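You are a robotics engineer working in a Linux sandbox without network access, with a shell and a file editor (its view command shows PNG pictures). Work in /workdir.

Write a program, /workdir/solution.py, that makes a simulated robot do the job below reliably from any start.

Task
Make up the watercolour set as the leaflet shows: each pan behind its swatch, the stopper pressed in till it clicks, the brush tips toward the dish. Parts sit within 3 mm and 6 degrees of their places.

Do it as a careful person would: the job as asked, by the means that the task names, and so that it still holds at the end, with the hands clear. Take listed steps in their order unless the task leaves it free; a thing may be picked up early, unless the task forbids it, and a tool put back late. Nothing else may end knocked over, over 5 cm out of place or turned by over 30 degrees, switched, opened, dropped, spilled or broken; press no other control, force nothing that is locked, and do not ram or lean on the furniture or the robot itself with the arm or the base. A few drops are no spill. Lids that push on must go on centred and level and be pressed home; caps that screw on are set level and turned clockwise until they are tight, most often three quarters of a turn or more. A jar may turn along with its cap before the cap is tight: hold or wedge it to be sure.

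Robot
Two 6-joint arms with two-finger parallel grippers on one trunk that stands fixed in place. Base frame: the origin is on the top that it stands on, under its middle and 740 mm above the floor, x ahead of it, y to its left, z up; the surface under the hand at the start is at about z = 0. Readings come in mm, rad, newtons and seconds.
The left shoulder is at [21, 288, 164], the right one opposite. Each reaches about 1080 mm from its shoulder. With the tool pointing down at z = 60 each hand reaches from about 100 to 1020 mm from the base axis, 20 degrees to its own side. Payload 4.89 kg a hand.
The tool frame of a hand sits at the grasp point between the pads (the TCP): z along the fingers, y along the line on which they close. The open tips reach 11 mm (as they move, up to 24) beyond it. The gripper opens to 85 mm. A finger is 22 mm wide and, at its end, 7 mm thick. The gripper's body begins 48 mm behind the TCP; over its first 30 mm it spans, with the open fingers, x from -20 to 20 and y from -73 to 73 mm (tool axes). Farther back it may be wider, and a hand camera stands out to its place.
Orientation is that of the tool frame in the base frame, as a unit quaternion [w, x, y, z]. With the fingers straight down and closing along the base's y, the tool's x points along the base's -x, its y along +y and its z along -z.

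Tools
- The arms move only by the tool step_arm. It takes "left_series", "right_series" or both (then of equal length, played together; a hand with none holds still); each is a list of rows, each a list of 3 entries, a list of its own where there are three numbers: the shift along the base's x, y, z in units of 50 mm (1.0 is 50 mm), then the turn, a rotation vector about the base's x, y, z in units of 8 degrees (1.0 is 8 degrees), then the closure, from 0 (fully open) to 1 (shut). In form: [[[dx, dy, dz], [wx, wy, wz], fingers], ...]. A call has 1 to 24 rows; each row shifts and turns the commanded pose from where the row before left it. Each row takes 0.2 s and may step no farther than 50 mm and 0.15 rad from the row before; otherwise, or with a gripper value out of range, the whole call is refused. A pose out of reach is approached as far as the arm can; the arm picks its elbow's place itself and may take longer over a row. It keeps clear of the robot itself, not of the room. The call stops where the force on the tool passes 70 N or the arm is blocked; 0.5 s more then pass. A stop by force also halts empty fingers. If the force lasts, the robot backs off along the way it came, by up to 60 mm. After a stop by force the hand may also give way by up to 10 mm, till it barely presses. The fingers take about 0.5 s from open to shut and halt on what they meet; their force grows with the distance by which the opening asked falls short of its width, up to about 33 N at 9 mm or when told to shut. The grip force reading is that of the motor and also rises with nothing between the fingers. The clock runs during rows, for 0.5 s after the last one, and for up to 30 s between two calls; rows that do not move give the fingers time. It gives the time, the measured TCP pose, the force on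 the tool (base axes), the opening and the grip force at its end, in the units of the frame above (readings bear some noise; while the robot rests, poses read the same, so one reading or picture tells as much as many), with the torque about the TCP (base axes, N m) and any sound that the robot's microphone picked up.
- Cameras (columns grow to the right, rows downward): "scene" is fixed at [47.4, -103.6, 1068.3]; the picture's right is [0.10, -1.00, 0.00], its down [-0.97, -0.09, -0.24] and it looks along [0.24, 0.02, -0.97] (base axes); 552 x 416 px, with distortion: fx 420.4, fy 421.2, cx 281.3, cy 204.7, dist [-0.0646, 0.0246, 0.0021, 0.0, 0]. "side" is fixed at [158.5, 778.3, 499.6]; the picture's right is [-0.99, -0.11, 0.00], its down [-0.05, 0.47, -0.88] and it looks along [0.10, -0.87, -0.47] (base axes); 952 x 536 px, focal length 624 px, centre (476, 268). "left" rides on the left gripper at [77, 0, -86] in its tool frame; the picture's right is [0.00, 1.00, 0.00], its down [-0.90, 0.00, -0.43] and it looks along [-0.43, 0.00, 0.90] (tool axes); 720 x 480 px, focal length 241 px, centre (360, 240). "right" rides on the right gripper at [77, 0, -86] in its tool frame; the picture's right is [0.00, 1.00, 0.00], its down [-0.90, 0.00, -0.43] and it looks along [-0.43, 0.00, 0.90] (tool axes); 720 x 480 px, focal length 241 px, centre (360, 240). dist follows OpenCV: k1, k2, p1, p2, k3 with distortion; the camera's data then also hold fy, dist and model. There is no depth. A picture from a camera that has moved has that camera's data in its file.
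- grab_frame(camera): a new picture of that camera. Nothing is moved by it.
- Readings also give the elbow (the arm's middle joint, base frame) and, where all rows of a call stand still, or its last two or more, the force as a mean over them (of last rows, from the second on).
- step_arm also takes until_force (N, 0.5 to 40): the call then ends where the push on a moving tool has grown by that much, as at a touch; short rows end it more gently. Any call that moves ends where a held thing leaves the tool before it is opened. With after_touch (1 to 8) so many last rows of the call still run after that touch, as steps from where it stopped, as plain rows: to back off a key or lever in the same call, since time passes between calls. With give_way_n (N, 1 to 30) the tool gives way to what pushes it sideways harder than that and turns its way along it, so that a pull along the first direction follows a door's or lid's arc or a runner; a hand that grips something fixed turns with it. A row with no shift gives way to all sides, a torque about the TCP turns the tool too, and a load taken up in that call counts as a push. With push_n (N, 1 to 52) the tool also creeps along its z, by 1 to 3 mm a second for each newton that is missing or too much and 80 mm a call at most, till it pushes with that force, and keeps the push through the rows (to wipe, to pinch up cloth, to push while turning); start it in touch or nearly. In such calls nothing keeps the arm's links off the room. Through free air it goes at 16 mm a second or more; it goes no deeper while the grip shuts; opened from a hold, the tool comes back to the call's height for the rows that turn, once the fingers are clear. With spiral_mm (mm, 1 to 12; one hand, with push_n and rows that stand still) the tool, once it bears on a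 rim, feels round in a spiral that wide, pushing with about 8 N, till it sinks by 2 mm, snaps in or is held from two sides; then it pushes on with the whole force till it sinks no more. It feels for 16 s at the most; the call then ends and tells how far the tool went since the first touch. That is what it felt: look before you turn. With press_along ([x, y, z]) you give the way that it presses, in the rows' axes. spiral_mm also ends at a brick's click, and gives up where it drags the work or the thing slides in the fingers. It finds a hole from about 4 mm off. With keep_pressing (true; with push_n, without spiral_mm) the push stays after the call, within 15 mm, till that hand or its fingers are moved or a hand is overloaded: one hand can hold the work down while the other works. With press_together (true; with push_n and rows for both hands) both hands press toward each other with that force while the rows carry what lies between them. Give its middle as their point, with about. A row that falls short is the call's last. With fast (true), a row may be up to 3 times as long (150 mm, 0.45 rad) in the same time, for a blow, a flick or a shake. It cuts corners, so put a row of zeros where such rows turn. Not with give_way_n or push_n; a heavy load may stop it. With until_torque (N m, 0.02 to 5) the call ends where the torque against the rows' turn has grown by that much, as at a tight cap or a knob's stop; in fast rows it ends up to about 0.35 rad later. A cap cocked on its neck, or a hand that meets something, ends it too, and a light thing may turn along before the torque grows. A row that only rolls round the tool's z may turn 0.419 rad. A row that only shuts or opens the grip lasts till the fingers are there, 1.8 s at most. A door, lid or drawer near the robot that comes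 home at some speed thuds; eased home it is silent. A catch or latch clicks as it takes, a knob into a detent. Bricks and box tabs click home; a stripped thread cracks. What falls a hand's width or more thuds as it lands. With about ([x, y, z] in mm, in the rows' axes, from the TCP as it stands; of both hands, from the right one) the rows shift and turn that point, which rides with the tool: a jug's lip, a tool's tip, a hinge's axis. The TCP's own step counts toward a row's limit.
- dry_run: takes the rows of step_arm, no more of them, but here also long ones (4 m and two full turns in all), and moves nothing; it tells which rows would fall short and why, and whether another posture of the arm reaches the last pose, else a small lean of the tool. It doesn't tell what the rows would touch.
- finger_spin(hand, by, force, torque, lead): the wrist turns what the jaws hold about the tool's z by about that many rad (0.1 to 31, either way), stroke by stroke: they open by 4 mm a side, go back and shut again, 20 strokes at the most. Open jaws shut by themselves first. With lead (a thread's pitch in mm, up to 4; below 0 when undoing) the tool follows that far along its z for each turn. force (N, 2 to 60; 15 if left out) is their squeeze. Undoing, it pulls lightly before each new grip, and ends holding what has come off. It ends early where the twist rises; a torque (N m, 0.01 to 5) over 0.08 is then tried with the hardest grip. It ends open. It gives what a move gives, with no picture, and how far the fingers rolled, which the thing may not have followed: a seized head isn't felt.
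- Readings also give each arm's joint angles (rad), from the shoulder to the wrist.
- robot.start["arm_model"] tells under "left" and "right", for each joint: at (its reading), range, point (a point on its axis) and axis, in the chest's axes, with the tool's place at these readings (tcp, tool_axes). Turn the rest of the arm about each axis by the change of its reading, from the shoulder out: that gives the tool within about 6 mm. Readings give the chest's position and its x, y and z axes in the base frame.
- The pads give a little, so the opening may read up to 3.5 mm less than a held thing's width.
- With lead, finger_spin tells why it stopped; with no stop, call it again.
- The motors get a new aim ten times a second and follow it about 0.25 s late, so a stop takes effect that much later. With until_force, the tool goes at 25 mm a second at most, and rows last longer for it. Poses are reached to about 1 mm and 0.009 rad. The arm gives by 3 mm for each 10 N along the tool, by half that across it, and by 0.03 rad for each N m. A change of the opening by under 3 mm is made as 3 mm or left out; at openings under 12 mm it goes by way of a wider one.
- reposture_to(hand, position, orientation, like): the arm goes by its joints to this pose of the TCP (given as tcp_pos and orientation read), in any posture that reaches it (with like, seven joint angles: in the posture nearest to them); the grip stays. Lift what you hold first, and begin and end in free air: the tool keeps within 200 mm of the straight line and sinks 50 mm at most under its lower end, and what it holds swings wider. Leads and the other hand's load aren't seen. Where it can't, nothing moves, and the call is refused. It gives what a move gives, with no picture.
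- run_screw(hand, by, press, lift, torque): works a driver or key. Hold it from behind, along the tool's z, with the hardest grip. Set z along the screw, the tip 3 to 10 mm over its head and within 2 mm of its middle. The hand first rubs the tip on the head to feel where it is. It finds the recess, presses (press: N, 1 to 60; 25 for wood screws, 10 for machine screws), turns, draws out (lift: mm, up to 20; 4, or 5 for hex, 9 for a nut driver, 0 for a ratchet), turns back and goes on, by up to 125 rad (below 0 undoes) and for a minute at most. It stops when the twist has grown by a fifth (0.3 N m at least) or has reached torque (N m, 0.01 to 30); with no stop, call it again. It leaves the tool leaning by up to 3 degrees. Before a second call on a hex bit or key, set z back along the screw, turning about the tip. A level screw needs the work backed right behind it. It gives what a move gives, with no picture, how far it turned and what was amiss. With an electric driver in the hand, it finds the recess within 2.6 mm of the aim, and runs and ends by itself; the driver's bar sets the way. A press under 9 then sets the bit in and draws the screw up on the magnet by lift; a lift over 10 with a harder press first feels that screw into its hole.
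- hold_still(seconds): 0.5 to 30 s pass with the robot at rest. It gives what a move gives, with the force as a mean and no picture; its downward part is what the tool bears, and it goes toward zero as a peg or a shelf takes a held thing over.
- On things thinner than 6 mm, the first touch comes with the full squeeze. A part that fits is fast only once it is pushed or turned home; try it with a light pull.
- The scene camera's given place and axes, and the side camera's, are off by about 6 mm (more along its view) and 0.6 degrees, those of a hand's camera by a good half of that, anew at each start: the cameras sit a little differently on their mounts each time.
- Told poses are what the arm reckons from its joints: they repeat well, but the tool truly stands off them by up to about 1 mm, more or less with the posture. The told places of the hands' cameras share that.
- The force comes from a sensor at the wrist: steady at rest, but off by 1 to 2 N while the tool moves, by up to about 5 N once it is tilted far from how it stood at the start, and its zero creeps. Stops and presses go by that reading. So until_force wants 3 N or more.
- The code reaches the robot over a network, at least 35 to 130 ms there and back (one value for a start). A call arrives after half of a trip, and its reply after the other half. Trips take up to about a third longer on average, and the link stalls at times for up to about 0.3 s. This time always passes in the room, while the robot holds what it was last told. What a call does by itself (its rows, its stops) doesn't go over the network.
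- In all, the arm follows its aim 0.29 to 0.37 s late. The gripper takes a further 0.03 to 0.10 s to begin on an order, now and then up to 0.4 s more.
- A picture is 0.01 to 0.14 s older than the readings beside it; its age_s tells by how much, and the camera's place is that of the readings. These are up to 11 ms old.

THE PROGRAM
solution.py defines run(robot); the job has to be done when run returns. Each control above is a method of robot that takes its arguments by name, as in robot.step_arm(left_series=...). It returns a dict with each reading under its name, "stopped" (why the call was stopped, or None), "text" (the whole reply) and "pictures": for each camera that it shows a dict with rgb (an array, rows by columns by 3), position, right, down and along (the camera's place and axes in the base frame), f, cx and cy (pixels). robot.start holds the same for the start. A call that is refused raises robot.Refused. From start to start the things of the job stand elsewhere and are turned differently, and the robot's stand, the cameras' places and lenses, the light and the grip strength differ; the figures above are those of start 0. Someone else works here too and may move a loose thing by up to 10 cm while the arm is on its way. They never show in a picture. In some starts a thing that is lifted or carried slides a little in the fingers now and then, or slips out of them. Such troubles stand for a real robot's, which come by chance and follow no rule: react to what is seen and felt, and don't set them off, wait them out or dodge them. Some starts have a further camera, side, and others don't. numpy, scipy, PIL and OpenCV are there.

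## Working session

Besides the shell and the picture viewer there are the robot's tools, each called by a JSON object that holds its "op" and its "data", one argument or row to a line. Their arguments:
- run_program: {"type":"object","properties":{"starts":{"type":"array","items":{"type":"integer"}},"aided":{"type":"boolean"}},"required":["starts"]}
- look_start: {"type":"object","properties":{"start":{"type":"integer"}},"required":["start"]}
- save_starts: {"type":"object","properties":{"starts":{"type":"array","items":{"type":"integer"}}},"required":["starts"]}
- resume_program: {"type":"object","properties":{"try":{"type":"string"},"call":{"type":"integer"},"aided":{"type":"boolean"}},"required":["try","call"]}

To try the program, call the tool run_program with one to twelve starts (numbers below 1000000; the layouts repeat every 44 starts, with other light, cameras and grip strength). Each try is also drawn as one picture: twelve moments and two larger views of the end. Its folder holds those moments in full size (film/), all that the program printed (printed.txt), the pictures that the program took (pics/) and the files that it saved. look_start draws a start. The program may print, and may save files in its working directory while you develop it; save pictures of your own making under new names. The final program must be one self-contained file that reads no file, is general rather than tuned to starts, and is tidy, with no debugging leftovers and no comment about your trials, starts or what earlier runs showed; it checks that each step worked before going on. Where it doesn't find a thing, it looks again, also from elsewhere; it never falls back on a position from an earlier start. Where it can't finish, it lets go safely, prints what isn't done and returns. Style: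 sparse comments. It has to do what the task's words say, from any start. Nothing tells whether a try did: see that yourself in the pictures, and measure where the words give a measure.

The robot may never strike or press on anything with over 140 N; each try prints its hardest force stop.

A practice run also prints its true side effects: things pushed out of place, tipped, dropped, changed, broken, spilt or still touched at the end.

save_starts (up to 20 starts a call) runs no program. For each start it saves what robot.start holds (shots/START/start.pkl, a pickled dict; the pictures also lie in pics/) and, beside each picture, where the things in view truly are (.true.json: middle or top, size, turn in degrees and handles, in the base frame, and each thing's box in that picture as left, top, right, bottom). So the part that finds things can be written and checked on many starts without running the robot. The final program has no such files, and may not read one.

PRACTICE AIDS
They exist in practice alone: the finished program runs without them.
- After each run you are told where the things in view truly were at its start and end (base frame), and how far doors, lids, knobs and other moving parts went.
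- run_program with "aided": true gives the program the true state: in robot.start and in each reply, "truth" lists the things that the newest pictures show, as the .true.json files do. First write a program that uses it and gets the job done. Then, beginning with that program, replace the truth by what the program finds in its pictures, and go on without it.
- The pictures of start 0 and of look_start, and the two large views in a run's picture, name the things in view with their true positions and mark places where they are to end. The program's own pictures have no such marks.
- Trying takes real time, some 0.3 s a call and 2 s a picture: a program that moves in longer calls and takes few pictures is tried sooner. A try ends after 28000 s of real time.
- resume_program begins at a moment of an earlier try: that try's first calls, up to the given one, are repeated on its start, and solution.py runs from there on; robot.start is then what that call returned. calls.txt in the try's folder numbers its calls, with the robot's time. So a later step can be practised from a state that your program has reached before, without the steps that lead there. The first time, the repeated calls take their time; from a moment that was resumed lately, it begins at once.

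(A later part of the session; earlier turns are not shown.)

```bash
cd /workdir && cat src/i_job.py
```

```text
LOOK_FROM, HOVER = 42.0, 16.0
TRIES, MOVES, TIME_ALLOWED = 12, 6, 2700


@dataclass
class Grasp:
    part: Part
    arm: Arm
    park: int
    turn: float
    lean: float
    opening: float
    held: Pose
    goal: Pose = None
    bias: Pose = None

    @property
    def key(self):
        return self.arm.hand, round(math.degrees(self.turn)), round(math.degrees(self.lean))

    @property
    def width(self):
        return self.part.kind.width(self.turn)

    @property
    def holds(self):
        return abs(self.arm.opening + 0.7 - self.width) < 3.3

    def load(self):
        """Spheres round the held part, with room for it to slide down and for long ends to droop."""
        spheres = self.part.kind.spheres()
        spheres[:, 2] -= 4 + 0.3 * np.maximum(np.abs(spheres[:, 0] - self.held.inv().p[0]) - 40, 0)
        return carry(self.held, spheres)

    def over(self, goal):
        """Where the tool waits before it sets the part down in a pose."""
        tool = goal @ self.held.inv()
        spheres = carry(tool, self.load())
        return tool.shifted(max(HOVER, 3 - (spheres[:, 2] - spheres[:, 3]).min()) * UP)


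class Odds:
    """Where a hole may truly be, about the place that the pictures give for it; x is toward the camera's view."""
    OFFSETS = corners(np.linspace(-2, 2, 17), np.linspace(-2, 2, 17), (0,))
    ENTERS = cdist(OFFSETS, OFFSETS, 'chebyshev') < 0.55

    def __init__(self):
        self.odds = (1 + norm(self.OFFSETS / (0.9, 0.5, 1)) ** 2) ** -2

    def missed(self, at):
        self.odds[np.abs(self.OFFSETS - at)[:, :2].max(1) < 0.6] *= 0.15

    def best(self):
        return self.OFFSETS[(self.ENTERS @ self.odds).argmax()]


def lifted(tool):
    return backed_off(tool, 24).shifted(3 * UP)


class Planner(Body):
    """Chooses the hand and the grip for a part."""

    def grips(self, part, batch, banned):
        """The ways to grip a part where it lies, best first."""
        kind, options = part.kind, []
        for arm in self.arms:
            parks, spaces = self.usable_parks(arm), {}
            for turn, (lean, offset) in itertools.product(kind.turns, batch):
                hold = kind.hold(turn, lean, offset)
                tool = part.pose @ hold
                stops = [(arm.chain.inverse(p), p) for p in (tool, backed_off(tool, LOOK_FROM))]
                if any(q is None for q, _ in stops) or not kind.landings(part.pose, turn, lean):
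                    continue
                for (park, others), slack in itertools.product(parks, (13, 7)):
                    opening = kind.width(turn) + slack
                    if (park, opening) not in spaces:
                        spaces[park, opening] = Space(self.room, arm, others, opening, [part])
                    spare = np.min([spaces[park, opening].spare(q, p, 1) for q, p in stops], 0)
                    grasp = Grasp(part, arm, park, turn, lean, opening, hold.inv())
                    if spare.min() > 0 and grasp.key not in banned:
                        cost = (0.4 * (arm is not self.active) + 0.5 * (park != parks[0][0]) + (park > 0)
                                + 0.15 * (13 - slack) - 0.2 * min(spare[-1], 5) + 0.06 * max(COMFORT - spare)
                                + 3 * abs(lean) + 0.3 * abs(stops[0][0][5]) + norm(tool.p - arm.chain.point[0]) / 500
                                + (kind.period and abs(math.sin(turn - kind.turns[0]))))
                        options.append((cost, grasp, others))
                        break
        return [option[1:] for option in sorted(options, key=lambda o: o[0])]

    def deliveries(self, grasp, others, goals, start):
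        """The poses at the goals to which a grip can bring its part, each with the way there from start."""
        room, arm, part, hold = self.room, grasp.arm, grasp.part, grasp.held.inv()
        space = Space(room, arm, others, grasp.width + 6, [part])
        loaded = Space(room, arm, others, grasp.width, [part], grasp.load())
        roll = arm.chain.inverse(start)
        for goal in goals if roll is not None else ():
            options = []
            for pose in part.kind.landings(goal, grasp.turn, grasp.lean):
                tool = pose @ hold
                q = arm.chain.inverse(tool)
                spare = np.full(1, -1) if q is None else space.spare(q, tool, 0.2)
                if spare.min() > 0:
                    off = max(norm(tool(CAMERA_AT)[:2] - room.tray((-25, 20, 0))[:2]), 60)
                    options.append((0.2 * abs(q[5] - roll[5]) + off / 60 + 0.06 * max(COMFORT - spare), pose))
            for _, pose in sorted(options, key=lambda o: o[0])[:2]:
                for legs in itertools.islice(loaded.routes(start, grasp.over(pose)), 1):
                    yield pose, legs + [[pose @ hold]]

    def plan(self, part, goals, banned):
        """A grip that also lets the part be carried to one of the goals and be let go there."""
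        for batch in part.kind.styles:
            tried = Counter()
            for grasp, others in self.grips(part, batch, banned):
                arm, tool = grasp.arm, part.pose @ grasp.held.inv()
                tried[arm, grasp.lean] += 1
                if tried[arm, grasp.lean] > 4:
                    continue
                for grasp.goal, carry_legs in self.deliveries(grasp, others, goals, lifted(tool)):
                    try:
                        self.use(arm, grasp.park)
                    except Trouble:
                        break
                    space = Space(self.room, arm, others, grasp.opening)
                    for legs in itertools.islice(space.routes(arm.pose, backed_off(tool, LOOK_FROM), arm.q), 1):
                        if arm.can_follow(legs + [[tool], [lifted(tool)]] + carry_legs):
                            return grasp
        return None


class Job(Planner):
    """Picks each part up and sets it into its place."""
    holding = None

    def look_before_grip(self, part, view):
        """The part's exact pose, provided that it still lies where it was seen."""
        kind, was = part.kind, part.pose
        fit = kind.fit([view], was, part.colour, reaches=(6, 3, 2))
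        rivals = [kind.fit([view], pose, part.colour)
                  for pose in kind.spot([view], window_round(was.p, max(kind.size) + 20), was.p[2], 2)]
        dbg('pre', part.name, fit.support, fit.count, fit.pose.p - was.p)
        if (fit.support < 0.55 or not self.room.has_colour(part, view, fit.pose) or norm(fit.pose.p - was.p) > 5
                or any(r.support > fit.support and 4 < norm(r.pose.p - fit.pose.p) < 18 for r in rivals)):
            raise Trouble(f'the {part.name} is not where it was')
        return fit.pose if kind.period else Pose(fit.pose.p, was.R)

    def take(self, grasp):
        arm, part, hold = grasp.arm, grasp.part, grasp.held.inv()
        self.travel(arm, backed_off(part.pose @ hold, LOOK_FROM), grasp.opening)
        view = self.look(arm)
        part.pose = self.look_before_grip(part, view)
        tool = (part.pose @ hold).shifted(arm.pose.p - view.tool.p)
        arm.reach(backed_off(tool, 24), step=25)
        if arm.move(tool, step=5, until_force=6) and norm(arm.pose.p - tool.p) > 1.8:
            dbg('met', arm.pose.p - tool.p, arm.force)
            raise Trouble(f'the fingers met something at the {part.name}')
        arm.settle(tool, 0.8, 2)
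        arm.move(opening=0, hold=3)
        dbg('grip', arm.opening, arm.force, 'at', arm.pose.p - tool.p)
        if not grasp.holds:
            raise Trouble(f'the fingers missed the {part.name}')
        view = self.look(arm)
        leeway = ON_TABLE if part.pose.tilt < 0.01 else part.kind.leeway / 4
        fit = part.kind.fit([view], part.pose, part.colour, leeway, axes=part.pose.R)
        if fit.support < 0.4:
            raise Trouble(f'the {part.name} does not sit well in the fingers')
        part.pose = fit.pose
        grasp.held, grasp.bias = view.tool.inv() @ fit.pose, flat(0, 0)
        grasp.bias = self.in_hand(view, grasp).pose.inv() @ fit.pose
        dbg('held', fit.support, grasp.held.p, 'bias', grasp.bias.p, np.degrees(rotvec(grasp.bias.R)))

    @staticmethod
    def in_hand(view, grasp):
        """The held part in a picture. It can slide down between the pads, and swing about the line between them."""
        kind, colour = grasp.part.kind, grasp.part.colour
        start, axes = view.tool @ grasp.held @ grasp.bias.inv(), rz(heading(view.tool))
        best, pivot = None, start(kind.grip)
        for sway, swing, slide in [(kind.sway, 0, 0), *itertools.product((0.03,), (0, 0.15, -0.15), (0, 4, 8, 12))]:
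            turn, leeway = rot(swing * axes[:, 1]), (0.03, 0.3, 4, 0.003, sway, 0.01 if kind.period else 1e-4)
            guess = Pose(pivot + turn @ (start.p - pivot) - slide * UP, turn @ start.R)
            fit = kind.fit([view], guess, colour, leeway, (5, 3, 2), axes)
            if best is None or fit.support > best.support + 0.06:
                best = fit
            if best.support > 0.8:
                break
        best.pose = best.pose @ grasp.bias
        return best

    @staticmethod
    def check_held(grasp):
        if not grasp.holds:
            raise Trouble(f'the {grasp.part.name} slipped out of the fingers')

    def lift(self, grasp):
        tool, self.holding = grasp.arm.aim, grasp
        grasp.arm.reach(tool.shifted(3 * UP), lifted(tool), step=12)
        self.check_held(grasp)

    def carry_over(self, grasp):
        self.travel(grasp.arm, grasp.over(grasp.goal), None, [grasp.part], grasp.load(), 36)
        self.check_held(grasp)

    def put(self, grasp, place):
        """Sets the held part into its place, given in the tray's frame."""
        arm, part, kind, odds = grasp.arm, grasp.part, grasp.part.kind, Odds()
        for attempt in range(12):
            view = self.look(arm)
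            fit = self.in_hand(view, grasp)
            if fit.support < 0.45:
                raise Trouble(f'the {part.name} has turned in the fingers')
            goal = self.see_tray(view, self.room.tray(place.p), [fit.pose(kind.hull())]) @ place
            goal = goal @ flat(0, 0, 0, 0 if kind.period else (goal.inv() @ fit.pose).yaw)
            dbg('  hand', fit.support, 'slid', (grasp.held.inv() @ view.tool.inv() @ fit.pose).p, np.degrees(rotvec((grasp.held.inv() @ view.tool.inv() @ fit.pose).R)), 'rel', (goal.inv() @ fit.pose).p, np.degrees(rotvec((goal.inv() @ fit.pose).R)))
            axes = rz(heading(arm.pose))
            if attempt:
                odds.missed((fit.pose.p - goal.p) @ axes)
            seat = goal.shifted(axes @ odds.best()) @ fit.pose.inv() @ arm.pose
            above = seat.shifted((kind.entry + 2) * UP)
            if attempt:
                arm.reach(arm.aim.at_height(above.p[2]))
            arm.settle(above, 0.35)
            arm.move(arm.aim.shifted(-(kind.entry + 4.5) * UP), step=2, until_force=7)
            dbg('  down', attempt, 'aim', odds.best()[:2], 'end', (arm.pose.p - seat.p) @ axes, arm.force @ axes, arm.moment @ axes)
            self.check_held(grasp)
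            if arm.pose.p[2] - seat.p[2] < kind.entry - 3.2:
                part.pose = self.room.tray @ place
                return
        raise Trouble(f'the {part.name} does not go into its place')

    def let_go(self, grasp):
        arm, self.holding = grasp.arm, None
        arm.move(opening=grasp.width + 6, hold=3)
        arm.reach(backed_off(arm.aim, 14), backed_off(arm.aim, LOOK_FROM), step=14, hold=1)

    def set_down(self, grasp):
        """Lowers the held part until it stands on what is below it."""
        arm = grasp.arm
        height = (arm.pose @ grasp.held)(grasp.part.kind.hull())[:, 2].min()
        arm.move(arm.aim.shifted(-(height + 3) * UP), step=4, until_force=7)
        self.check_held(grasp)
        grasp.part.come_to_rest(arm.pose @ grasp.held)
        self.let_go(grasp)

    def put_aside(self, grasp):
        arm = grasp.arm
        arm.move(arm.pose.shifted(12 * UP), step=6)
        spots = self.room.free_spots(grasp.part, 6)
        for grasp.goal, _ in self.deliveries(grasp, self.other(arm).body(), spots, arm.pose):
            with suppress(Trouble):
                self.carry_over(grasp)
                break
            self.check_held(grasp)
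        self.set_down(grasp)

    def free_hand(self):
        """After a trouble: sets down what is still held, and draws the open hand back."""
        arm, grasp = self.active, self.holding
        if grasp is not None:
            with suppress(Trouble):
                self.check_held(grasp)
                self.put_aside(grasp)
            if self.holding is not None:
                grasp.part.pose, self.holding = flat(*arm.pose.p[:2]), None
        with suppress(Trouble):
            if arm.asked == 0:
                arm.move(opening=min(FULL_OPENING, arm.opening + 8), hold=3)
            if arm.pose.p[2] < 70:
                arm.move(backed_off(arm.pose, 30), step=15)

    def press_home(self, part):
        """Presses on the stopper's top with shut fingers until it clicks."""
        arm, top = self.active, part.pose((part.kind.size[2] + tip_reach(0)) * UP)
        space = Space(self.room, arm, self.other(arm).body(), 0)
        tools = [Pose(top, pointing_down(heading(arm.pose) + turn)) for turn in (0, 1, -1, 2, -2, 3)]
        tool = next((t for t in tools if space.fits(t.shifted(3 * UP), 0) > 0), None)
        if tool is None:
            raise Trouble('the stopper cannot be pressed from here')
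        self.travel(arm, tool.shifted(16 * UP), 0)
        arm.move(hold=2)
        for force in (24, 38):
            arm.settle(tool.shifted(6 * UP), 0.6, 2)
            arm.move(tool.shifted(-18 * UP), step=1.5, until_force=force)
            dbg('press', arm.pose.p - tool.p, arm.force, arm.clicked)
            if arm.clicked:
                break
        arm.reach(tool.shifted(8 * UP), tool.shifted(30 * UP), step=12)
        arm.move(opening=50, hold=3)
        if not any(a.clicked for a in self.arms):
            raise Trouble('the stopper did not click')

    def seen_in_place(self, part, view, tray, least=0.5):
        guess = (tray @ part.place).shifted((part.kind is STOPPER and not part.placed) * 1.4 * UP)
        fit = part.kind.fit([view], guess, part.colour)
        dbg('seated', part.name, fit.support, fit.count, (guess.inv() @ fit.pose).p, np.degrees((guess.inv() @ fit.pose).yaw))
        return (fit.support > least and fit.count > 15 and part.sits_right(fit.pose, tray)
                and self.room.has_colour(part, view, fit.pose))

    def fetch(self, part, banned):
        """Brings a part to its place, or first to a spot on the table, to be righted or gripped anew."""
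        grasp = None if part.fallen else self.plan(part, [self.room.tray @ part.place], banned)
        direct = grasp is not None
        grasp = grasp or self.plan(part, self.room.free_spots(part, 3), banned)
        if grasp is None:
            banned.clear()
            raise Trouble(f'there is no way to grip the {part.name}')
        dbg('plan', part.name, grasp.key, grasp.park, grasp.opening, grasp.arm.clock, direct)
        place = self.room.tray.inv() @ grasp.goal
        banned.add(grasp.key)
        self.take(grasp)
        self.lift(grasp)
        banned.clear()
        self.carry_over(grasp)
        if not direct:
            self.set_down(grasp)
            return
        self.put(grasp, place)
        self.let_go(grasp)
        view = self.look(grasp.arm)
        tray = self.see_tray(view, part.pose.p, [part.solid()])
        grasp.arm.correct_mount(tray(place.p)[2] - place.p[2])
        if not self.seen_in_place(part, view, tray):
            raise Trouble(f'the {part.name} does not sit in its place')
        part.pose = self.room.tray @ part.place

    @property
    def late(self):
        return max(arm.clock for arm in self.arms) > TIME_ALLOWED

    def attend(self, part):
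        """Keeps at one part until it is in its place or the tries are spent."""
        room, banned, fetched = self.room, set(), 0
        for _ in range(TRIES):
            try:
                if room.tray_doubted:
                    self.locate_tray()
                if part.doubted:
                    was = part.pose
                    self.search(part)
                    if was is not None and norm(part.pose.p - was.p) > 8:
                        banned.clear()
                if not part.sits_right(part.pose, room.tray):
                    if fetched == MOVES:
                        return
                    self.fetch(part, banned)
                    fetched += 1
                if part.sits_right(part.pose, room.tray):
                    if part.kind is STOPPER:
                        self.press_home(part)
                    part.placed = True
                    return
            except Trouble as trouble:
                print(f'{part.name}: {trouble}')
                self.free_hand()
                part.doubted = True
                if isinstance(trouble, Lost) or self.late:
                    return

    def inspect(self):
        """Looks the tray over. A part that another one rests on is vouched for by that one."""
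        room, views, seen = self.room, [], set()
        for _ in range(3):
            for view in self.look_at(room.tray((0, 0, TRAY_TOP)), 210, views):
                views.append(view)
                tray = self.see_tray(view, room.tray.p)
                for part in reversed(room.parts):
                    if part.placed and part not in seen and self.seen_in_place(part, view, tray, 0.35):
                        seen |= {part, *room.supports(part)}
            if all(part in seen for part in room.parts if part.placed):
                return
        for part in room.parts:
            if part.placed and part not in seen:
                print(f'The {part.name} is not seen in its place')
                part.placed, part.doubted = False, True

    def make_up(self):
        room = self.room
        for arm in self.arms:
            arm.rise_over_leaflet()
        self.survey()
        for _ in range(3):
            for part in room.parts:
                if not part.placed and all(p.placed for p in room.supports(part)) and not self.late:
                    self.attend(part)
            try:
                if room.tray_doubted:
                    self.locate_tray()
                self.inspect()
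            except Trouble as trouble:
                print(f'Looking the set over: {trouble}')
                continue
            if all(part.placed for part in room.parts):
                return

    def withdraw(self):
        self.free_hand()
        for arm in (self.active, self.other(self.active)):
            with suppress(Trouble):
                self.park(arm)


def run(robot):
    job = Job(robot)
    try:
        job.make_up()
    except Exception as trouble:
        print(f'Stopped: {trouble}')
    with suppress(Knocked):
        job.withdraw()
    missing = [part.name for part in job.room.parts if not part.placed]
    print(f'Not done: {", ".join(missing)}.' if missing else 'The set is made up.')
```

```bash
cd /workdir && cat u47.py && echo ------- && cat u48.py && echo ------- && cat xdbg.py && echo ------ && cat xdrop.py && echo ----- && cat ed.py && echo ---- && cat t9.py && echo ---- && cat dev.py && echo ---- && cat rp.py; ls runs
```

```text
from rp import *
import json
def PV(run,n,gain=None,opening=30):
    f=glob.glob(f'runs/{run}/pics/{n:03d}_*.png')[0]; d=json.load(open(f[:-4]+'.json')); d['rgb']=cv2.imread(f)[...,::-1]
    return View(d,f.split('_')[-1][:-4],np.zeros(6),opening,MAST[:1],gain)
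YS=np.linspace(-27,27,37)
def ridges(v,pose,x=0,z=24):
    P=pose(np.c_[np.full(37,x),YS,np.full(37,z)]); ok=v.sees(P)
    if ok.sum()<18: return np.nan
    b=np.log(v.sample(v.project(P[ok]))).mean(1)
    return np.std(b-np.polyval(np.polyfit(YS[ok],b,2),YS[ok]))
if __name__=='__main__':
    R={'pre':[],'seated':[],'held':[]}
    for c in picks('01[69]_*')+picks('020_*'):
        if 'rest' not in c['name']: continue
        J,p=part_of(c)
        if p.fallen: continue
        for k in R:
            if c[k] is None: continue
            v=RV(c['run'],c[k]); g=J.room.tray@p.place if k=='seated' else p.pose
            f=REST.fit([v],g,None,reaches=(6,3,2))
            if f.support>0.5: R[k].append(ridges(v,f.pose))
    for k,r in R.items():
        r=np.array(r); print(k,len(r),np.isnan(r).sum(),np.round(np.nanpercentile(r,[0,2,10,50,90,100]),3).tolist())
    run='023_start6029'; g=PV(run,int(sorted(glob.glob(f"runs/{run}/pics/0[01][1-9]_left.png"))[0][-12:-9])).gain
    for n,z,op in ((690,0,27),(731,0,27),(737,0,14),(751,12,20),(770,12,12),(829,12,12),(841,12,85)):
        v=PV(run,n,g,op); c=[202.5,26] if z else v.tool.p[:2]
        best=max((REST.fit([v],q,None,reaches=(6,3,2)) for q in REST.spot([v],window_round(c,45),z,2) or [flat(*c,z,PI/2)]),key=lambda f:f.support)
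        print(n,best.pose.p,round(best.support,2),round(ridges(v,best.pose),4))
-------
from rp import *
d=geo.load(1); ch=Chain(d['arm_model']['right'],d['chest position'],d['chest axes'])
q=np.array([0.654,0.648,2.302,3.688,0.85,2.508]); T,pts,_=ch.forward(q); print(T.p,T.R[:,2]); print(pts.round())
J=RS(glob.glob('runs/019_start45')[0][5:],0); r=J.room; print('leaflet',r.leaflet.p,np.degrees(r.leaflet.yaw),r.far,r.right)
for back in (-42,-20,0):
    qq=ch.inverse(backed_off(T,back)); Lk=ch.links(qq)
    print(back,'low',(Lk[5:,2]-Lk[5:,3]).round().astype(int).tolist()); print('  leaflet',r.leaflet_gaps(Lk[19:]).round().astype(int).tolist(),'mast',round(gap(Lk[5:],MAST)))
-------
import pickle as _pk
np.set_printoptions(suppress=True,linewidth=200,precision=2)
_N=[0,0]
def dbg(*a):
    if a: print(*[round(float(x),2) if isinstance(x,(float,np.floating)) else x for x in a])
def _picture(self,links,leaflet):
    picture=self.robot.grab_frame(camera=self.hand)['pictures'][self.hand]
    op=self.opening+PAD_GIVE*(self.asked==0)
    view=View(picture,self.hand,self.mount,op,links,self.gain,leaflet)
    p=dict(picture); p['rgb']=cv2.imencode('.png',p['rgb'],[cv2.IMWRITE_PNG_COMPRESSION,1])[1]
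    _pk.dump((p,self.hand,self.mount,op,links.astype(np.float32),self.gain,None if leaflet is None else (leaflet.p,leaflet.R)),open(f'v{_N[0]:03d}.pkl','wb'))
    print(f'[v{_N[0]}]',end=' '); _N[0]+=1
    self.gain=view.gain
    return view
Arm.picture=_picture
def _P(p): return None if p is None else (p.p,p.R)
def _snap(J):
    r=J.room
    _pk.dump(dict(start={k:v for k,v in J.arms[0].robot.start.items() if k!='pictures'},tray=_P(r.tray),leaflet=_P(r.leaflet),far=r.far,right=r.right,stand=r.stand,
      parts=[(_P(p.pose),p.placed,p.colour) for p in r.parts],lies=[([p.kind.upright]+p.kind.upright.fallen).index(p.kind) for p in r.parts],arms=[(a.q,_P(a.pose),a.opening,a.parked,a.mount,a.gain) for a in J.arms],active=J.arms.index(J.active)),open(f's{_N[1]:03d}.pkl','wb'))
    print(f'[s{_N[1]}]',end=' '); _N[1]+=1
_plan=Job.plan
def _plan2(self,*a,**k):
    _snap(self); return _plan(self,*a,**k)
Job.plan=_plan2
_read=Arm.read
def _read2(self,reply):
    _read(self,reply); self.force=np.array(reply[self.hand+'_contact_force']); self.moment=np.array(reply[self.hand+'_moment'])
    for k in reply:
        if 'sound' in k or 'hear' in k: print('SOUND',k,reply[k])
    if reply['stopped'] and 'as much as was asked' not in reply['stopped']: print('STOP',reply['t'],self.pose.p,reply['stopped'][:200])
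Arm.read=_read2
_run=run
def run(robot):
    try: _run(robot)
    finally: print('\n'+' '*2600+'\nend')
------
_carry=Job.carry_over
_dropped=set(); _rng=[]
def _carry2(self,grasp):
    arm,part=grasp.arm,grasp.part
    if not _rng: _rng.append(np.random.default_rng(int(abs(self.room.parts[0].pose.p[0])*1000)))
    rng=_rng[0]; first=part not in _dropped; _dropped.add(part)
    if not first or rng.random()>(0.3 if part.kind is PAN else 0.55): return _carry(self,grasp)
    hover=grasp.over(grasp.goal)
    space=Space(self.room,arm,self.other(arm).body(),arm.opening,[part],grasp.load())
    legs=next(filter(arm.can_follow,space.routes(arm.pose,hover,arm.q)))
    poses=[p for leg in legs for p in leg]; k=int(rng.integers(1,len(poses)))
    arm.reach(*poses[:k],step=36)
    arm.move(poses[k],opening=grasp.width+5,step=36,hold=2); arm.move(opening=0,hold=3)
    print('DROP',part.name,(arm.pose@grasp.held).p,'on tray' if self.room.on_tray(arm.pose.p) else '')
    raise Trouble('test drop')
Job.carry_over=_carry2
_search=Body.search
def _search2(self,part):
    _snap(self); lr=self.look_round
    def stop(): raise Lost('near search failed')
    self.look_round=stop
    try: _search(self,part)
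    finally: del self.look_round
Body.search=_search2
-----
def sub(f,a,b):
    f='/workdir/src/'+f if '/' not in f else f
    s=open(f).read(); assert s.count(a)==1,(f,a,s.count(a)); open(f,'w').write(s.replace(a,b))
def between(f,a,b,new):
    f='/workdir/src/'+f if '/' not in f else f
    s=open(f).read(); assert s.count(a)==1,(f,a,s.count(a)); i=s.index(a); j=len(s) if b is None else s.index(b,i)
    open(f,'w').write(s[:i]+new+s[j:])
----
exec(open('dev.py').read())
_d=dbg
for s in map(int,sys.argv[1:]):
    class R: start=geo.load(s)
    J=Job(R); Arm.can_follow=lambda s,l:True; J.use=lambda a,p=0:None; V=survey_views(s); J.look_round=lambda:V; dbg=lambda *a:None
    t=time.time(); J.survey(); print('START',s,round(time.time()-t,1),[p.name for p in J.room.parts if p.pose is None])
    for a in J.arms: a.pose=a.parks[0]; a.q=a.chain.inverse(a.pose); a.parked=0
    out=[]
    for p in J.room.parts:
        if p.pose is None: continue
        t=time.time(); g=J.plan(p,[J.room.tray@p.place],set())
        if g is None: out.append(f'\n   !!{p.name} {p.pose.p[:2].round()} {np.degrees(p.pose.yaw):.0f} NONE ({time.time()-t:.1f}s)\n')
        else:
            out.append(f'{p.name.split()[0]}:{g.arm.hand[0]}'+(f' park{g.park}' if g.park else '')+(f' lean{np.degrees(g.lean):.0f}@{p.pose.p[:2].round()}' if g.lean else '')+(' X' if p.kind.period and abs(np.sin(g.turn))>.5 else '')+(' tight' if g.opening-p.kind.width(g.turn)<10 else '')+(f' ({time.time()-t:.1f}s)' if time.time()-t>1 else ''))
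            J.active=g.arm; J.other(g.arm).parked=g.park; g.arm.parked=None
        p.placed=True; J.room.set_tray(J.room.tray)
    print(', '.join(out))
----
import glob,pickle,sys,time
for f in sorted(glob.glob('/workdir/src/*.py')): exec(compile(open(f).read(),f,'exec'))
import geo
from mont import mont
np.set_printoptions(suppress=True,linewidth=200,precision=2)
def L(f): return pickle.load(open(f,'rb'))
def save(f,im): cv2.imwrite(f,np.clip(im,0,255).astype(np.uint8)[...,::-1] if im.ndim==3 else np.clip(im,0,255).astype(np.uint8))
RUNS={0:'runs/005_start0'}; RUNS.update({s:f'runs/006_start{s}' for s in (1,5,9,11,14,15,19,20,25,30)})
def survey_views(s):
    d=geo.load(s); ch={h:Chain(d['arm_model'][h],d['chest position'],d['chest axes']) for h in HANDS}; V=[]; gain={}
    q={h:ch[h].inverse(Pose([380,400 if h=='left' else -380,330],pointing_down())) for h in HANDS}; park=dict(q)
    for k in range(12):
        h=HANDS[k//6]; p=L(f'{RUNS[s]}/s{k}.pkl'); v=View(p,h,np.zeros(6),85,MAST,gain.get(h)); gain[h]=v.gain
        qq=dict(park); qq[h]=q[h]=ch[h].inverse(v.tool); v.links=np.r_[ch['left'].links(qq['left']),ch['right'].links(qq['right']),MAST]; V.append(v)
    return V
def cal_views(s):
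    V=survey_views(s); p,yaw,m=L('cal.pkl')[s]
    for v in V: v.set_mount(m[v.hand])
    return V,flat(p[0],p[1],0,yaw),m
def img_of(T): return np.clip(T.rgb*120,0,255).astype(np.uint8)[::-1].copy()
def dbg(*a): print(*[round(float(x),2) if isinstance(x,(float,np.floating)) else x for x in a])
def RV(run,k):
    p,h,m,o,l,g,lf=L(glob.glob(f'runs/{run}/v{k:03d}.pkl')[0]); p['rgb']=cv2.imdecode(p['rgb'],1)
    return View(p,h,m,o,l.astype(float),g,None if lf is None else Pose(*lf))
def vis(v): return (255*np.clip(v.img/2.1,0,1)**0.8).astype(np.uint8)
def RS(run,k):
    d=L(glob.glob(f'runs/{run}/s{k:03d}.pkl')[0]); P=lambda t:None if t is None else Pose(*t)
    class R: start=d['start']
    J=Job(R); r=J.room; r.tray,r.leaflet,r.far,r.right,r.stand=P(d['tray']),P(d['leaflet']),d['far'],d['right'],d['stand']
    for p,(a,b,c) in zip(r.parts,d['parts']): p.pose,p.placed,p.colour,p.doubted=P(a),b,c,a is None
    for a,(q,pose,o,pk,m,g) in zip(J.arms,d['arms']): a.q,a.pose,a.aim,a.opening,a.parked,a.mount,a.gain=q,P(pose),P(pose),o,pk,m,g
    for p,k in zip(r.parts,d.get('lies',[])): p.kind=([p.kind]+p.kind.fallen)[k]
    J.active=J.arms[d['active']]
    return J
def crop(v,P,r_mm,N=400,pts=None):
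    c=v.project(np.array(P,float)); r=r_mm*v.f[0]/v.local(np.array(P,float))[2]
    x0,y0=c[0]-r,c[1]-r; S=N/(2*r)
    M=np.array([[S,0,-S*x0],[0,S,-S*y0]])
    im=cv2.warpAffine(vis(v),M,(N,N),flags=cv2.INTER_CUBIC)
    if pts is not None:
        for p in v.project(pts): cv2.circle(im,tuple((M@np.r_[p,1]).round().astype(int)),1,(255,0,0),-1)
    return im
----
from dev import *
import re
def picks(pattern):
    """(run, snapshot, name, key, pre, held, [hover], seated)"""
    out=[]
    for d in sorted(glob.glob('runs/'+pattern)):
        cur=None
        for l in open(d+'/printed.txt'):
            v=re.findall(r'\[v(\d+)\]',l); s=re.findall(r'\[s(\d+)\]',l)
            t=re.sub(r'\[[vs]\d+\] ','',l).strip()
            if v: lastv=int(v[-1])
            if s: lasts=int(s[-1])
            if m:=re.match(r'plan (.*?) (\(.*?\)) ',t):
                cur=dict(run=d[5:],snap=lasts,name=m[1],key=eval(m[2]),pre=None,held=None,hover=[],seated=None,ends=[]); out.append(cur)
            elif cur is None: continue
            elif t.startswith('pre '): cur['pre']=lastv
            elif t.startswith('held '): cur['held']=lastv
            elif t.startswith('hand '): cur['hover'].append(lastv)
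            elif t.startswith('seated '): cur['seated']=lastv
            elif m:=re.match(r'down .*? end \[(.*?)\]',t): cur['ends'].append(np.array(m[1].split(),float))
    return out
def part_of(c):
    J=RS(c['run'],c['snap']); return J,[p for p in J.room.parts if p.name==c['name']][0]
def show(v,kind,pose,colour,r=45,N=400,reach=2):
    e=kind.edges(v,pose,colour); m=match_edges(v,e,pose,reach); miss=m.linearise(pose)[0]
    P=pose([0,0,kind.size[2]/2]); c=v.project(P); rr=r*v.f[0]/v.local(P)[2]; S=N/(2*rr); im=crop(v,P,r,N)
    T=lambda uv:tuple(((uv-c+rr)*S).round().astype(int))
    for p,s in zip(pose(e[:,:3]),v.sees(pose(e[:,:3]))): cv2.circle(im,T(v.project(p)),1,(255,0,0) if s else (0,0,255),-1)
    for uv,k in zip(m.pixels,miss): cv2.circle(im,T(uv),1,(0,255,0) if abs(k)<0.9 else (255,255,0),-1)
    return im
def sheet(ims,n=4,f='v/a.png'):
    ims=list(ims)
    while len(ims)%n: ims.append(ims[0]*0)
    save(f,np.vstack([np.hstack(ims[i:i+n]) for i in range(0,len(ims),n)]))
def lab(im,s): cv2.putText(im,s,(5,18),0,0.55,(255,255,0),2); return im
003_start0
004_start0
005_start0
006_start1
006_start11
006_start14
006_start15
006_start19
006_start20
006_start25
006_start30
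006_start5
006_start9
007_start0
007_start1
008_start0
008_start1
009_start0
010_start0
011_start0
011_start1
011_start14
011_start15
011_start5
011_start9
012_start0
012_start5
013_start0
014_start1
014_start14
014_start2
014_start3
014_start4
014_start6
014_start7
014_start8
015_start1
015_start10
015_start12
015_start16
015_start18
015_start3
015_start6
015_start8
016_start1
016_start13
016_start17
016_start21
016_start22
016_start23
016_start24
016_start26
016_start27
016_start28
016_start29
016_start31
017_start44
017_start46
017_start48
017_start51
017_start53
017_start55
018_start44
018_start46
018_start48
018_start51
018_start53
018_start55
019_start45
019_start47
019_start49
019_start50
019_start52
019_start54
019_start56
019_start58
019_start59
019_start60
019_start62
019_start63
020_start103
020_start57
020_start61
020_start64
020_start65
020_start66
020_start67
020_start68
020_start69
020_start70
020_start71
020_start72
021_start32
021_start33
021_start34
021_start35
021_start36
021_start37
021_start38
021_start39
021_start40
021_start41
021_start42
021_start43
023_start1004
023_start129
023_start173
023_start2010
023_start217
023_start3036
023_start4038
023_start41
023_start5002
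023_start6029
023_start7011
023_start85
024_start6029
```

```bash
cd /workdir && ls runs/023* && cat runs/023*6029*/printed.txt 2>/dev/null; ls -d runs/*/ | tail -30; df -h /workdir | tail -1
```

```text
runs/023_start1004:
calls.txt
film
film.png
pics
printed.txt
solution.py

runs/023_start129:
calls.txt
film
film.png
pics
printed.txt
solution.py

runs/023_start173:
calls.txt
film
film.png
pics
printed.txt
solution.py

runs/023_start2010:
calls.txt
film
film.png
pics
printed.txt
solution.py

runs/023_start217:
calls.txt
film
film.png
pics
printed.txt
solution.py

runs/023_start3036:
calls.txt
film
film.png
pics
printed.txt
solution.py

runs/023_start4038:
calls.txt
film
film.png
pics
printed.txt
solution.py

runs/023_start41:
calls.txt
film
film.png
pics
printed.txt
solution.py

runs/023_start5002:
calls.txt
film
film.png
pics
printed.txt
solution.py

runs/023_start6029:
calls.txt
film
film.png
pics
printed.txt
solution.py

runs/023_start7011:
calls.txt
film
film.png
pics
printed.txt
solution.py

runs/023_start85:
calls.txt
film
film.png
pics
printed.txt
solution.py
grey pan: the grey pan is not where it was
black pan: stopped in row 18 (right hand): the held thing left the tool; the commanded pose is now the measured one
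black pan: stopped in row 4 (right hand): the arm was blocked (forearm on something outside); the commanded pose is now the measured one
black pan: the black pan is not where it was
black pan: the black pan is not where it was
right rest: stopped in row 4 (right hand): the held thing left the tool; the commanded pose is now the measured one
back brush: the back brush does not go into its place
front brush: the front brush is not where it was
front brush: the front brush does not sit in its place
The front brush is not seen in its place
front brush: the front brush does not go into its place
front brush: the front brush does not go into its place
front brush: the front brush does not go into its place
front brush: the front brush does not sit in its place
front brush: the front brush does not go into its place
front brush: the front brush does not go into its place
front brush: the front brush does not go into its place
front brush: the front brush does not go into its place
front brush: the front brush does not go into its place
The back brush is not seen in its place
The front brush is not seen in its place
front brush: the front brush does not go into its place
front brush: the front brush does not go into its place
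front brush: the front brush does not go into its place
front brush: the front brush does not go into its place
front brush: the front brush does not sit in its place
front brush: the front brush does not go into its place
front brush: the front brush does not go into its place
front brush: the front brush does not go into its place
front brush: the front brush does not sit in its place
Not done: front brush.
runs/020_start68/
runs/020_start69/
runs/020_start70/
runs/020_start71/
runs/020_start72/
runs/021_start32/
runs/021_start33/
runs/021_start34/
runs/021_start35/
runs/021_start36/
runs/021_start37/
runs/021_start38/
runs/021_start39/
runs/021_start40/
runs/021_start41/
runs/021_start42/
runs/021_start43/
runs/023_start1004/
runs/023_start129/
runs/023_start173/
runs/023_start2010/
runs/023_start217/
runs/023_start3036/
runs/023_start4038/
runs/023_start41/
runs/023_start5002/
runs/023_start6029/
runs/023_start7011/
runs/023_start85/
runs/024_start6029/
/dev/vda        252G   12G   70G  15% /
```

```bash
cd /workdir && python u48.py; sed -n 395,430p runs/023_start6029/calls.txt | cut -c1-220; cat runs/024_start6029/printed.txt | cut -c1-300 | head -30
```

```text
[300.14 133.97  51.02] [-0.    0.83 -0.56]
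[[  60. -420.  164.]
 [ -24. -310.  164.]
 [ 259. -258.  503.]
 [ 319. -213.  118.]
 [ 241. -112.  118.]
 [ 300.   16.  130.]]
leaflet [407.    72.09   0.03] -1.6901481678363872 644.0 -576.0
-42 low [102, 102, 102, 102, 112, 147, 182, 216, 251, 286, 320, 355, 390, 424, 414, 414, 414, 414, 434, 396, 358, 319, 281, 242, 204, 165, 127, 88, 50, 49, 49, 49, 49, 49, 39, 66, 92, 119, 127, 106, 85, 64]
  leaflet [371, 344, 320, 300, 320, 295, 270, 244, 219, 194, 169, 144, 119, 94, 69, 65, 76, 94, 114, 135, 136, 133, 130, 126, 130, 120, 110, 100] mast 136
-20 low [102, 102, 102, 102, 112, 148, 185, 221, 257, 293, 330, 366, 402, 438, 428, 428, 428, 428, 448, 410, 371, 333, 294, 256, 218, 179, 141, 102, 64, 63, 63, 63, 63, 63, 53, 79, 105, 131, 139, 118, 97, 76]
  leaflet [380, 355, 333, 316, 336, 311, 286, 261, 236, 211, 186, 162, 137, 112, 88, 86, 92, 105, 124, 144, 145, 141, 137, 132, 136, 126, 116, 106] mast 140
0 low [102, 102, 102, 102, 112, 150, 187, 225, 263, 300, 338, 376, 413, 451, 441, 441, 441, 441, 461, 423, 384, 346, 307, 269, 230, 192, 153, 115, 76, 75, 75, 75, 75, 75, 66, 91, 117, 142, 150, 129, 108, 87]
  leaflet [390, 367, 347, 332, 352, 327, 303, 278, 253, 228, 203, 179, 154, 130, 107, 106, 108, 118, 133, 152, 154, 148, 143, 137, 141, 131, 121, 111] mast 146
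395 484.9 s step_arm
396 485.0 s grab_frame
397 485.2 s dry_run
398 487.7 s step_arm
399 487.8 s grab_frame
400 491.2 s dry_run
401 491.3 s dry_run
402 494.6 s step_arm
403 494.7 s grab_frame
404 495.7 s step_arm
405 497.4 s step_arm
406 498.3 s step_arm
407 499.8 s step_arm
408 499.9 s grab_frame
409 501.3 s step_arm
410 501.4 s dry_run
411 502.3 s step_arm
412 507.6 s step_arm
413 508.9 s step_arm
414 510.7 s step_arm
415 512.6 s step_arm
416 513.8 s step_arm
417 514.9 s step_arm
418 515.1 s dry_run
419 516.0 s step_arm
420 518.5 s step_arm
421 518.6 s grab_frame
422 518.8 s dry_run
423 521.3 s step_arm
424 521.4 s grab_frame
425 524.5 s dry_run
426 524.6 s dry_run
427 526.5 s step_arm
428 526.6 s grab_frame
429 527.8 s step_arm
430 529.5 s step_arm
{'stopped': None, 't': 514.9, 'left_tcp_pos': [429.9, 297.1, 430.0], 'left_joint angles': [-0.031, -0.269, 0.0, 1.585, 1.314, 1.571, -0.033], 'right_tcp_pos': [299.7, 134.3, 51.8], 'right_orientation': [-0.333, 0.621, 0.626, 0.334], 'right_opening': 36.7, 'right_joint angles': [0.654, 0.648, 0.0, 2.
```

View /workdir/runs/024_start6029/film.png

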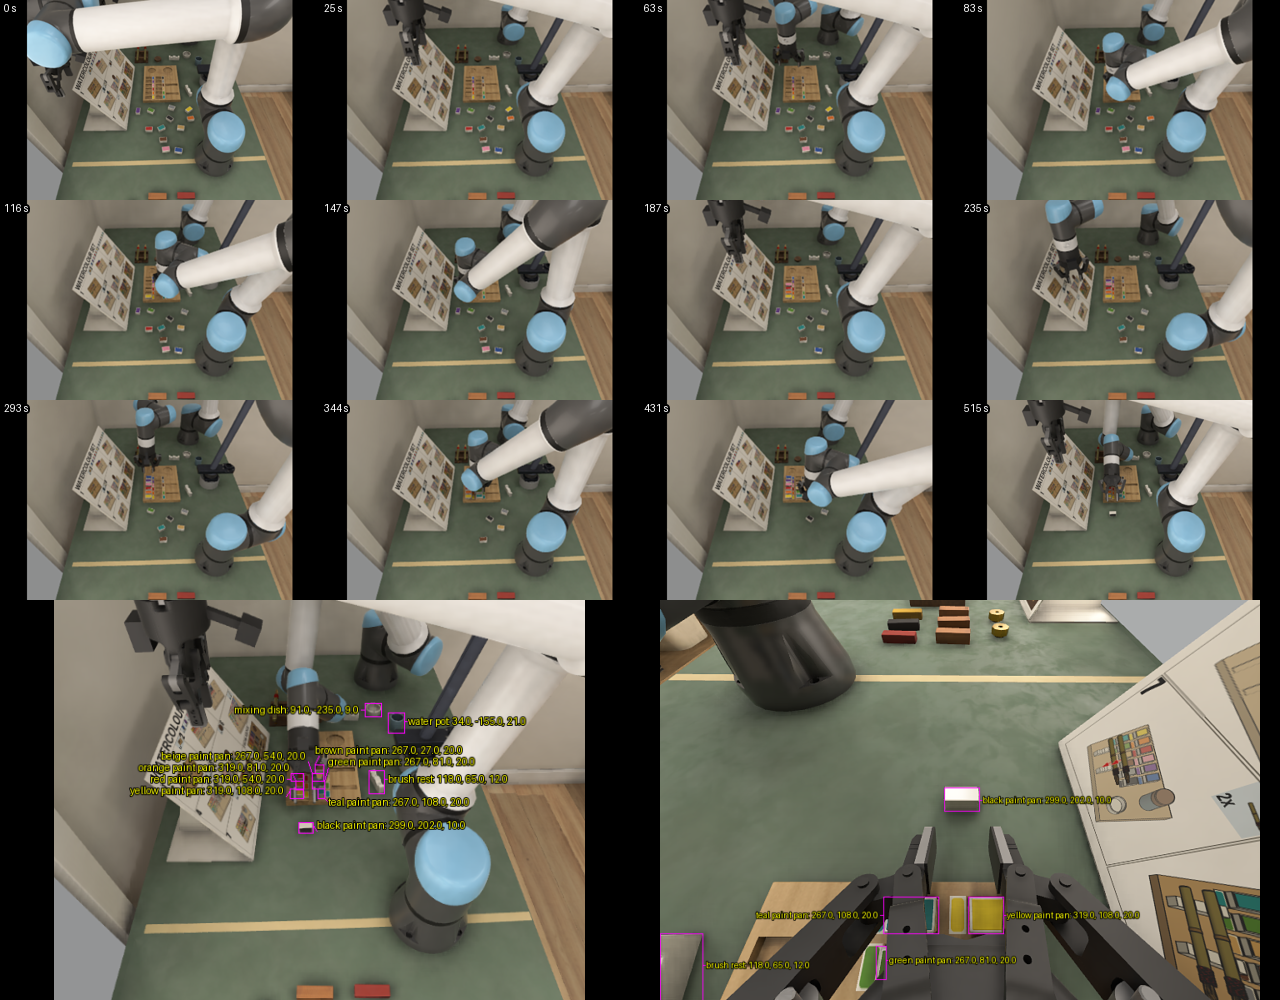

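```bash
cd /workdir && grep -H "fallen" runs/*/printed.txt | sed 's/\[[vs][0-9]*\] //g' | cut -c1-200 | head -60; grep -H DROP runs/*/printed.txt | sed 's/\[[vs][0-9]*\] //g' | grep -v pan | cut -c1-160; cat u30.py; cat u34.py
```

```text
runs/018_start44/printed.txt:fallen brown pan [15. 31. 20.] [324.13 111.12  -0.  ] 43.47 0.0 0.91 [ 0.   -0.38]
runs/018_start44/printed.txt:fallen left rest [24. 62. 14.] [ 304.1  -109.91   18.  ] 34.3 0.0 0.88 [ 0.   -0.29]
runs/018_start48/printed.txt:fallen purple pan [20. 31. 15.] [497.54  61.79  -0.  ] 16.69 0.0 0.93 [0. 0.]
runs/018_start51/printed.txt:fallen right rest [24. 62. 14.] [475.51 -13.32  -0.  ] 17.73 0.0 0.85 [ 0.   -0.23]
runs/018_start53/printed.txt:fallen red pan [15. 31. 20.] [414.66 147.87  -0.  ] -109.71 0.0 0.96 [0.  0.1]
runs/020_start67/printed.txt:fallen pot [42. 40. 40.] [ 358.41 -188.09    0.  ] -72.97 0.0 1.0 [-0.15  0.  ]
runs/017_start44/printed.txt:DROP pot [ 354.25 -229.15   49.59] 
runs/017_start44/printed.txt:DROP dish [ 253.67 -300.38   50.02] 
runs/017_start44/printed.txt:DROP stopper [ 359.32 -165.93   71.54] on tray
runs/017_start44/printed.txt:DROP back brush [329.1  -88.1   91.39] on tray
runs/017_start46/printed.txt:DROP pot [402.18 -87.95  28.76] on tray
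runs/017_start46/printed.txt:DROP dish [ 221.89 -249.04   50.1 ] 
runs/017_start46/printed.txt:DROP left rest [257.27  26.95  50.11] 
runs/017_start46/printed.txt:DROP right rest [310.69 -26.59  49.98] on tray
runs/017_start46/printed.txt:DROP back brush [317.01  35.56  45.93] on tray
runs/017_start48/printed.txt:DROP pot [294.73 -31.91  49.91] on tray
runs/017_start51/printed.txt:DROP pot [ 393.17 -145.87   50.14] 
runs/017_start51/printed.txt:DROP stopper [402.79 -88.54  74.36] on tray
runs/017_start51/printed.txt:DROP left rest [324.08  75.25  50.09] on tray
runs/017_start53/printed.txt:DROP pot [ 302.3  -322.92   49.35] 
runs/017_start53/printed.txt:DROP dish [ 264.1  -291.91   50.15] 
runs/017_start53/printed.txt:DROP right rest [ 397.87 -126.53   51.1 ] on tray
runs/017_start53/printed.txt:DROP back brush [316.03 -14.58  66.14] on tray
runs/017_start55/printed.txt:DROP pot [280.91 -63.16  49.92] on tray
runs/017_start55/printed.txt:DROP dish [ 202.29 -224.23   49.34] 
runs/017_start55/printed.txt:DROP left rest [261.85  56.48  50.33] on tray
runs/017_start55/printed.txt:DROP front brush [ 395.52 -133.17   85.13] on tray
runs/018_start44/printed.txt:DROP pot [ 300.62 -392.16   49.91] 
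runs/018_start44/printed.txt:DROP dish [ 265.04 -138.96   28.39] on tray
runs/018_start44/printed.txt:DROP right rest [252.09 -25.5   27.9 ] on tray
runs/018_start44/printed.txt:DROP back brush [ 368.23 -166.61   87.64] on tray
runs/018_start44/printed.txt:DROP front brush [ 344.36 -106.76   89.29] on tray
runs/018_start46/printed.txt:DROP right rest [ 286.85 -184.57   49.44] 
runs/018_start46/printed.txt:DROP back brush [ 441.83 -232.96   79.51] 
runs/018_start48/printed.txt:DROP pot [402.02 -88.55  49.81] on tray
runs/018_start48/printed.txt:DROP stopper [ 388.13 -157.93   67.96] 
runs/018_start48/printed.txt:DROP left rest [ 384.05 -314.53   79.46] 
runs/018_start48/printed.txt:DROP front brush [388.24 -58.55  89.79] on tray
runs/018_start51/printed.txt:DROP stopper [ 395.83 -180.27   65.36] 
runs/018_start51/printed.txt:DROP left rest [302.03  89.11  49.94] on tray
runs/018_start51/printed.txt:DROP right rest [413.09 -16.76  49.91] on tray
runs/018_start51/printed.txt:DROP front brush [ 458.98 -171.2    83.6 ] 
runs/018_start53/printed.txt:DROP pot [ 402.63 -137.03   28.23] on tray
runs/018_start53/printed.txt:DROP right rest [341.81 -59.18  79.9 ] on tray
runs/018_start53/printed.txt:DROP back brush [315.68 -15.13  97.23] on tray
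runs/018_start53/printed.txt:DROP front brush [ 458.98 -219.21   83.71] 
runs/018_start55/printed.txt:DROP pot [353.55 -88.76  50.11] on tray
runs/018_start55/printed.txt:DROP dish [266.   -88.36  27.84] on tray
runs/018_start55/printed.txt:DROP back brush [ 380.71 -157.69   84.46] 
runs/018_start55/printed.txt:DROP front brush [237.69  34.65  96.5 ] on tray
from rp import *
C=[('44',11,(43,44,45),5,(442,19,8)),('46',10,(38,39,40),3,(507,103,8)),('46',12,(43,44,45),4,(499,138,16)),('48',18,(69,70,71),10,(339,122,26)),('48',23,(82,83,84),12,(206,-15,20)),('51',20,(73,74,75),11,(396,174,10)),('51',26,(90,91,92),14,(0,0,0)),('51',28,(95,96,97),15,(339,80,31)),('53',12,(50,51,52),7,(406,123,8)),('53',18,(72,73,74),12,(313,-397,20)),('55',10,(46,47,48),7,(314,82,26)),('48',16,(64,65,66),9,(0,0,0))]
ims=[]
for s,sn,ks,i,P in C:
    run='017_start'+s; J=RS(run,sn); part=J.room.parts[i]; V=[RV(run,k) for k in ks]; pt=part.pose.p
    for n in (2,3):
        part.doubted=True; t=time.time(); J.find_fallen(part,V[:n],window_round(pt,150))
        if not part.doubted: break
    print('  ',s,part.name,P,n,round(time.time()-t,1),'NONE' if part.doubted else '')
    if not part.doubted:
        v=nearest_views(V,part.pose.p+10*UP)[0]; im=crop(v,part.pose(part.kind.grip),45,260,np.r_[part.pose(part.kind.edges(v,part.pose,None)[:,:3]),(part.pose@part.kind.frame)(np.outer(np.arange(0,14),UP)+part.kind.upright.size[2]*UP)]); ims.append(im)
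sheet(ims,6)
from rp import *
import dev
C=[('44',11,(43,44,45),5),('46',10,(38,39,40),3),('46',12,(43,44,45),4),('48',18,(69,70,71),10),('48',23,(82,83,84),12),('51',20,(73,74,75),11),('51',26,(90,91,92),14),('51',28,(95,96,97),15),('53',12,(50,51,52),7),('53',18,(72,73,74),12),('55',10,(46,47,48),7)]
Arm.can_follow=lambda s,l:True
dev.dbg=lambda *a:None
for s,sn,ks,i in C:
    run='017_start'+s; J=RS(run,sn); part=J.room.parts[i]; V=[RV(run,k) for k in ks]; pt=part.pose.p
    part.doubted=True; J.find_fallen(part,V[:2],window_round(pt,150)); J.use=lambda a,p=0:None
    for a in J.arms: a.pose=a.parks[0]; a.q=a.chain.inverse(a.pose); a.parked=0
    print(s,part.name,part.kind.size,part.pose.p.round(),'leaflet',J.room.leaflet.p.round())
    for k in range(6):
        t=time.time(); g=J.plan(part,J.room.free_spots(part,3),set())
        if g is None: print('     NONE',round(time.time()-t,1)); break
        part.come_to_rest(g.goal)
        print('    ',g.key,g.park,g.opening,'->',part.kind.size,part.pose.p.round(),round(np.degrees(part.pose.yaw)),'up' if not part.fallen else '',round(time.time()-t,1),'s')
        J.active=g.arm
        if not part.fallen: break
```

```bash
cd /workdir && ls runs/023_start6029/pics | grep png | sed -n 125,190p | tr '\n' ' '; python u47.py
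```

```text
1499_right.png 1504_right.png 1510_right.png 1514_right.png 1519_right.png 1524_right.png 1528_right.png 1534_right.png 153_right.png 1540_right.png 1546_right.png 1550_right.png 1554_right.png 1560_right.png 1566_right.png 1578_right.png 1581_right.png 1585_right.png 158_right.png 1591_right.png 1597_right.png 1602_right.png 1606_right.png 1610_right.png 1616_right.png 1620_right.png 1626_right.png 1630_right.png 1634_right.png 1640_right.png 1644_right.png 1650_right.png 165_left.png 1662_right.png 1665_right.png 1669_right.png 1674_right.png 1680_right.png 1683_right.png 1689_right.png 1695_right.png 1701_right.png 1707_right.png 170_left.png 1713_right.png 1719_right.png 1725_right.png 1731_right.png 1737_right.png 1741_right.png 1753_right.png 1756_right.png 1760_right.png 1765_right.png 1771_right.png 1775_right.png 1779_right.png 177_left.png 1786_right.png 1792_right.png 1798_right.png 1803_right.png 1807_right.png 1813_right.png 1819_right.png 1825_right.png pre 73 0 [0.079, 0.082, 0.096, 0.134, 0.176, 0.248]
seated 72 0 [0.076, 0.091, 0.099, 0.131, 0.15, 0.17]
held 73 0 [0.102, 0.106, 0.136, 0.189, 0.321, 0.447]
690 [ 175.25 -203.91   -0.  ] 0.84 0.0856
731 [301.86 378.92   0.  ] 0.87 0.0058
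737 [282.5  420.85  -0.  ] 0.41 0.0071
751 [199.62  26.61  12.  ] 0.87 0.0229
770 [204.39  28.08  12.  ] 0.53 0.1794
829 [205.02  27.35  12.  ] 0.39 0.1688
841 [204.94  27.5   12.  ] 0.73 0.2177
```

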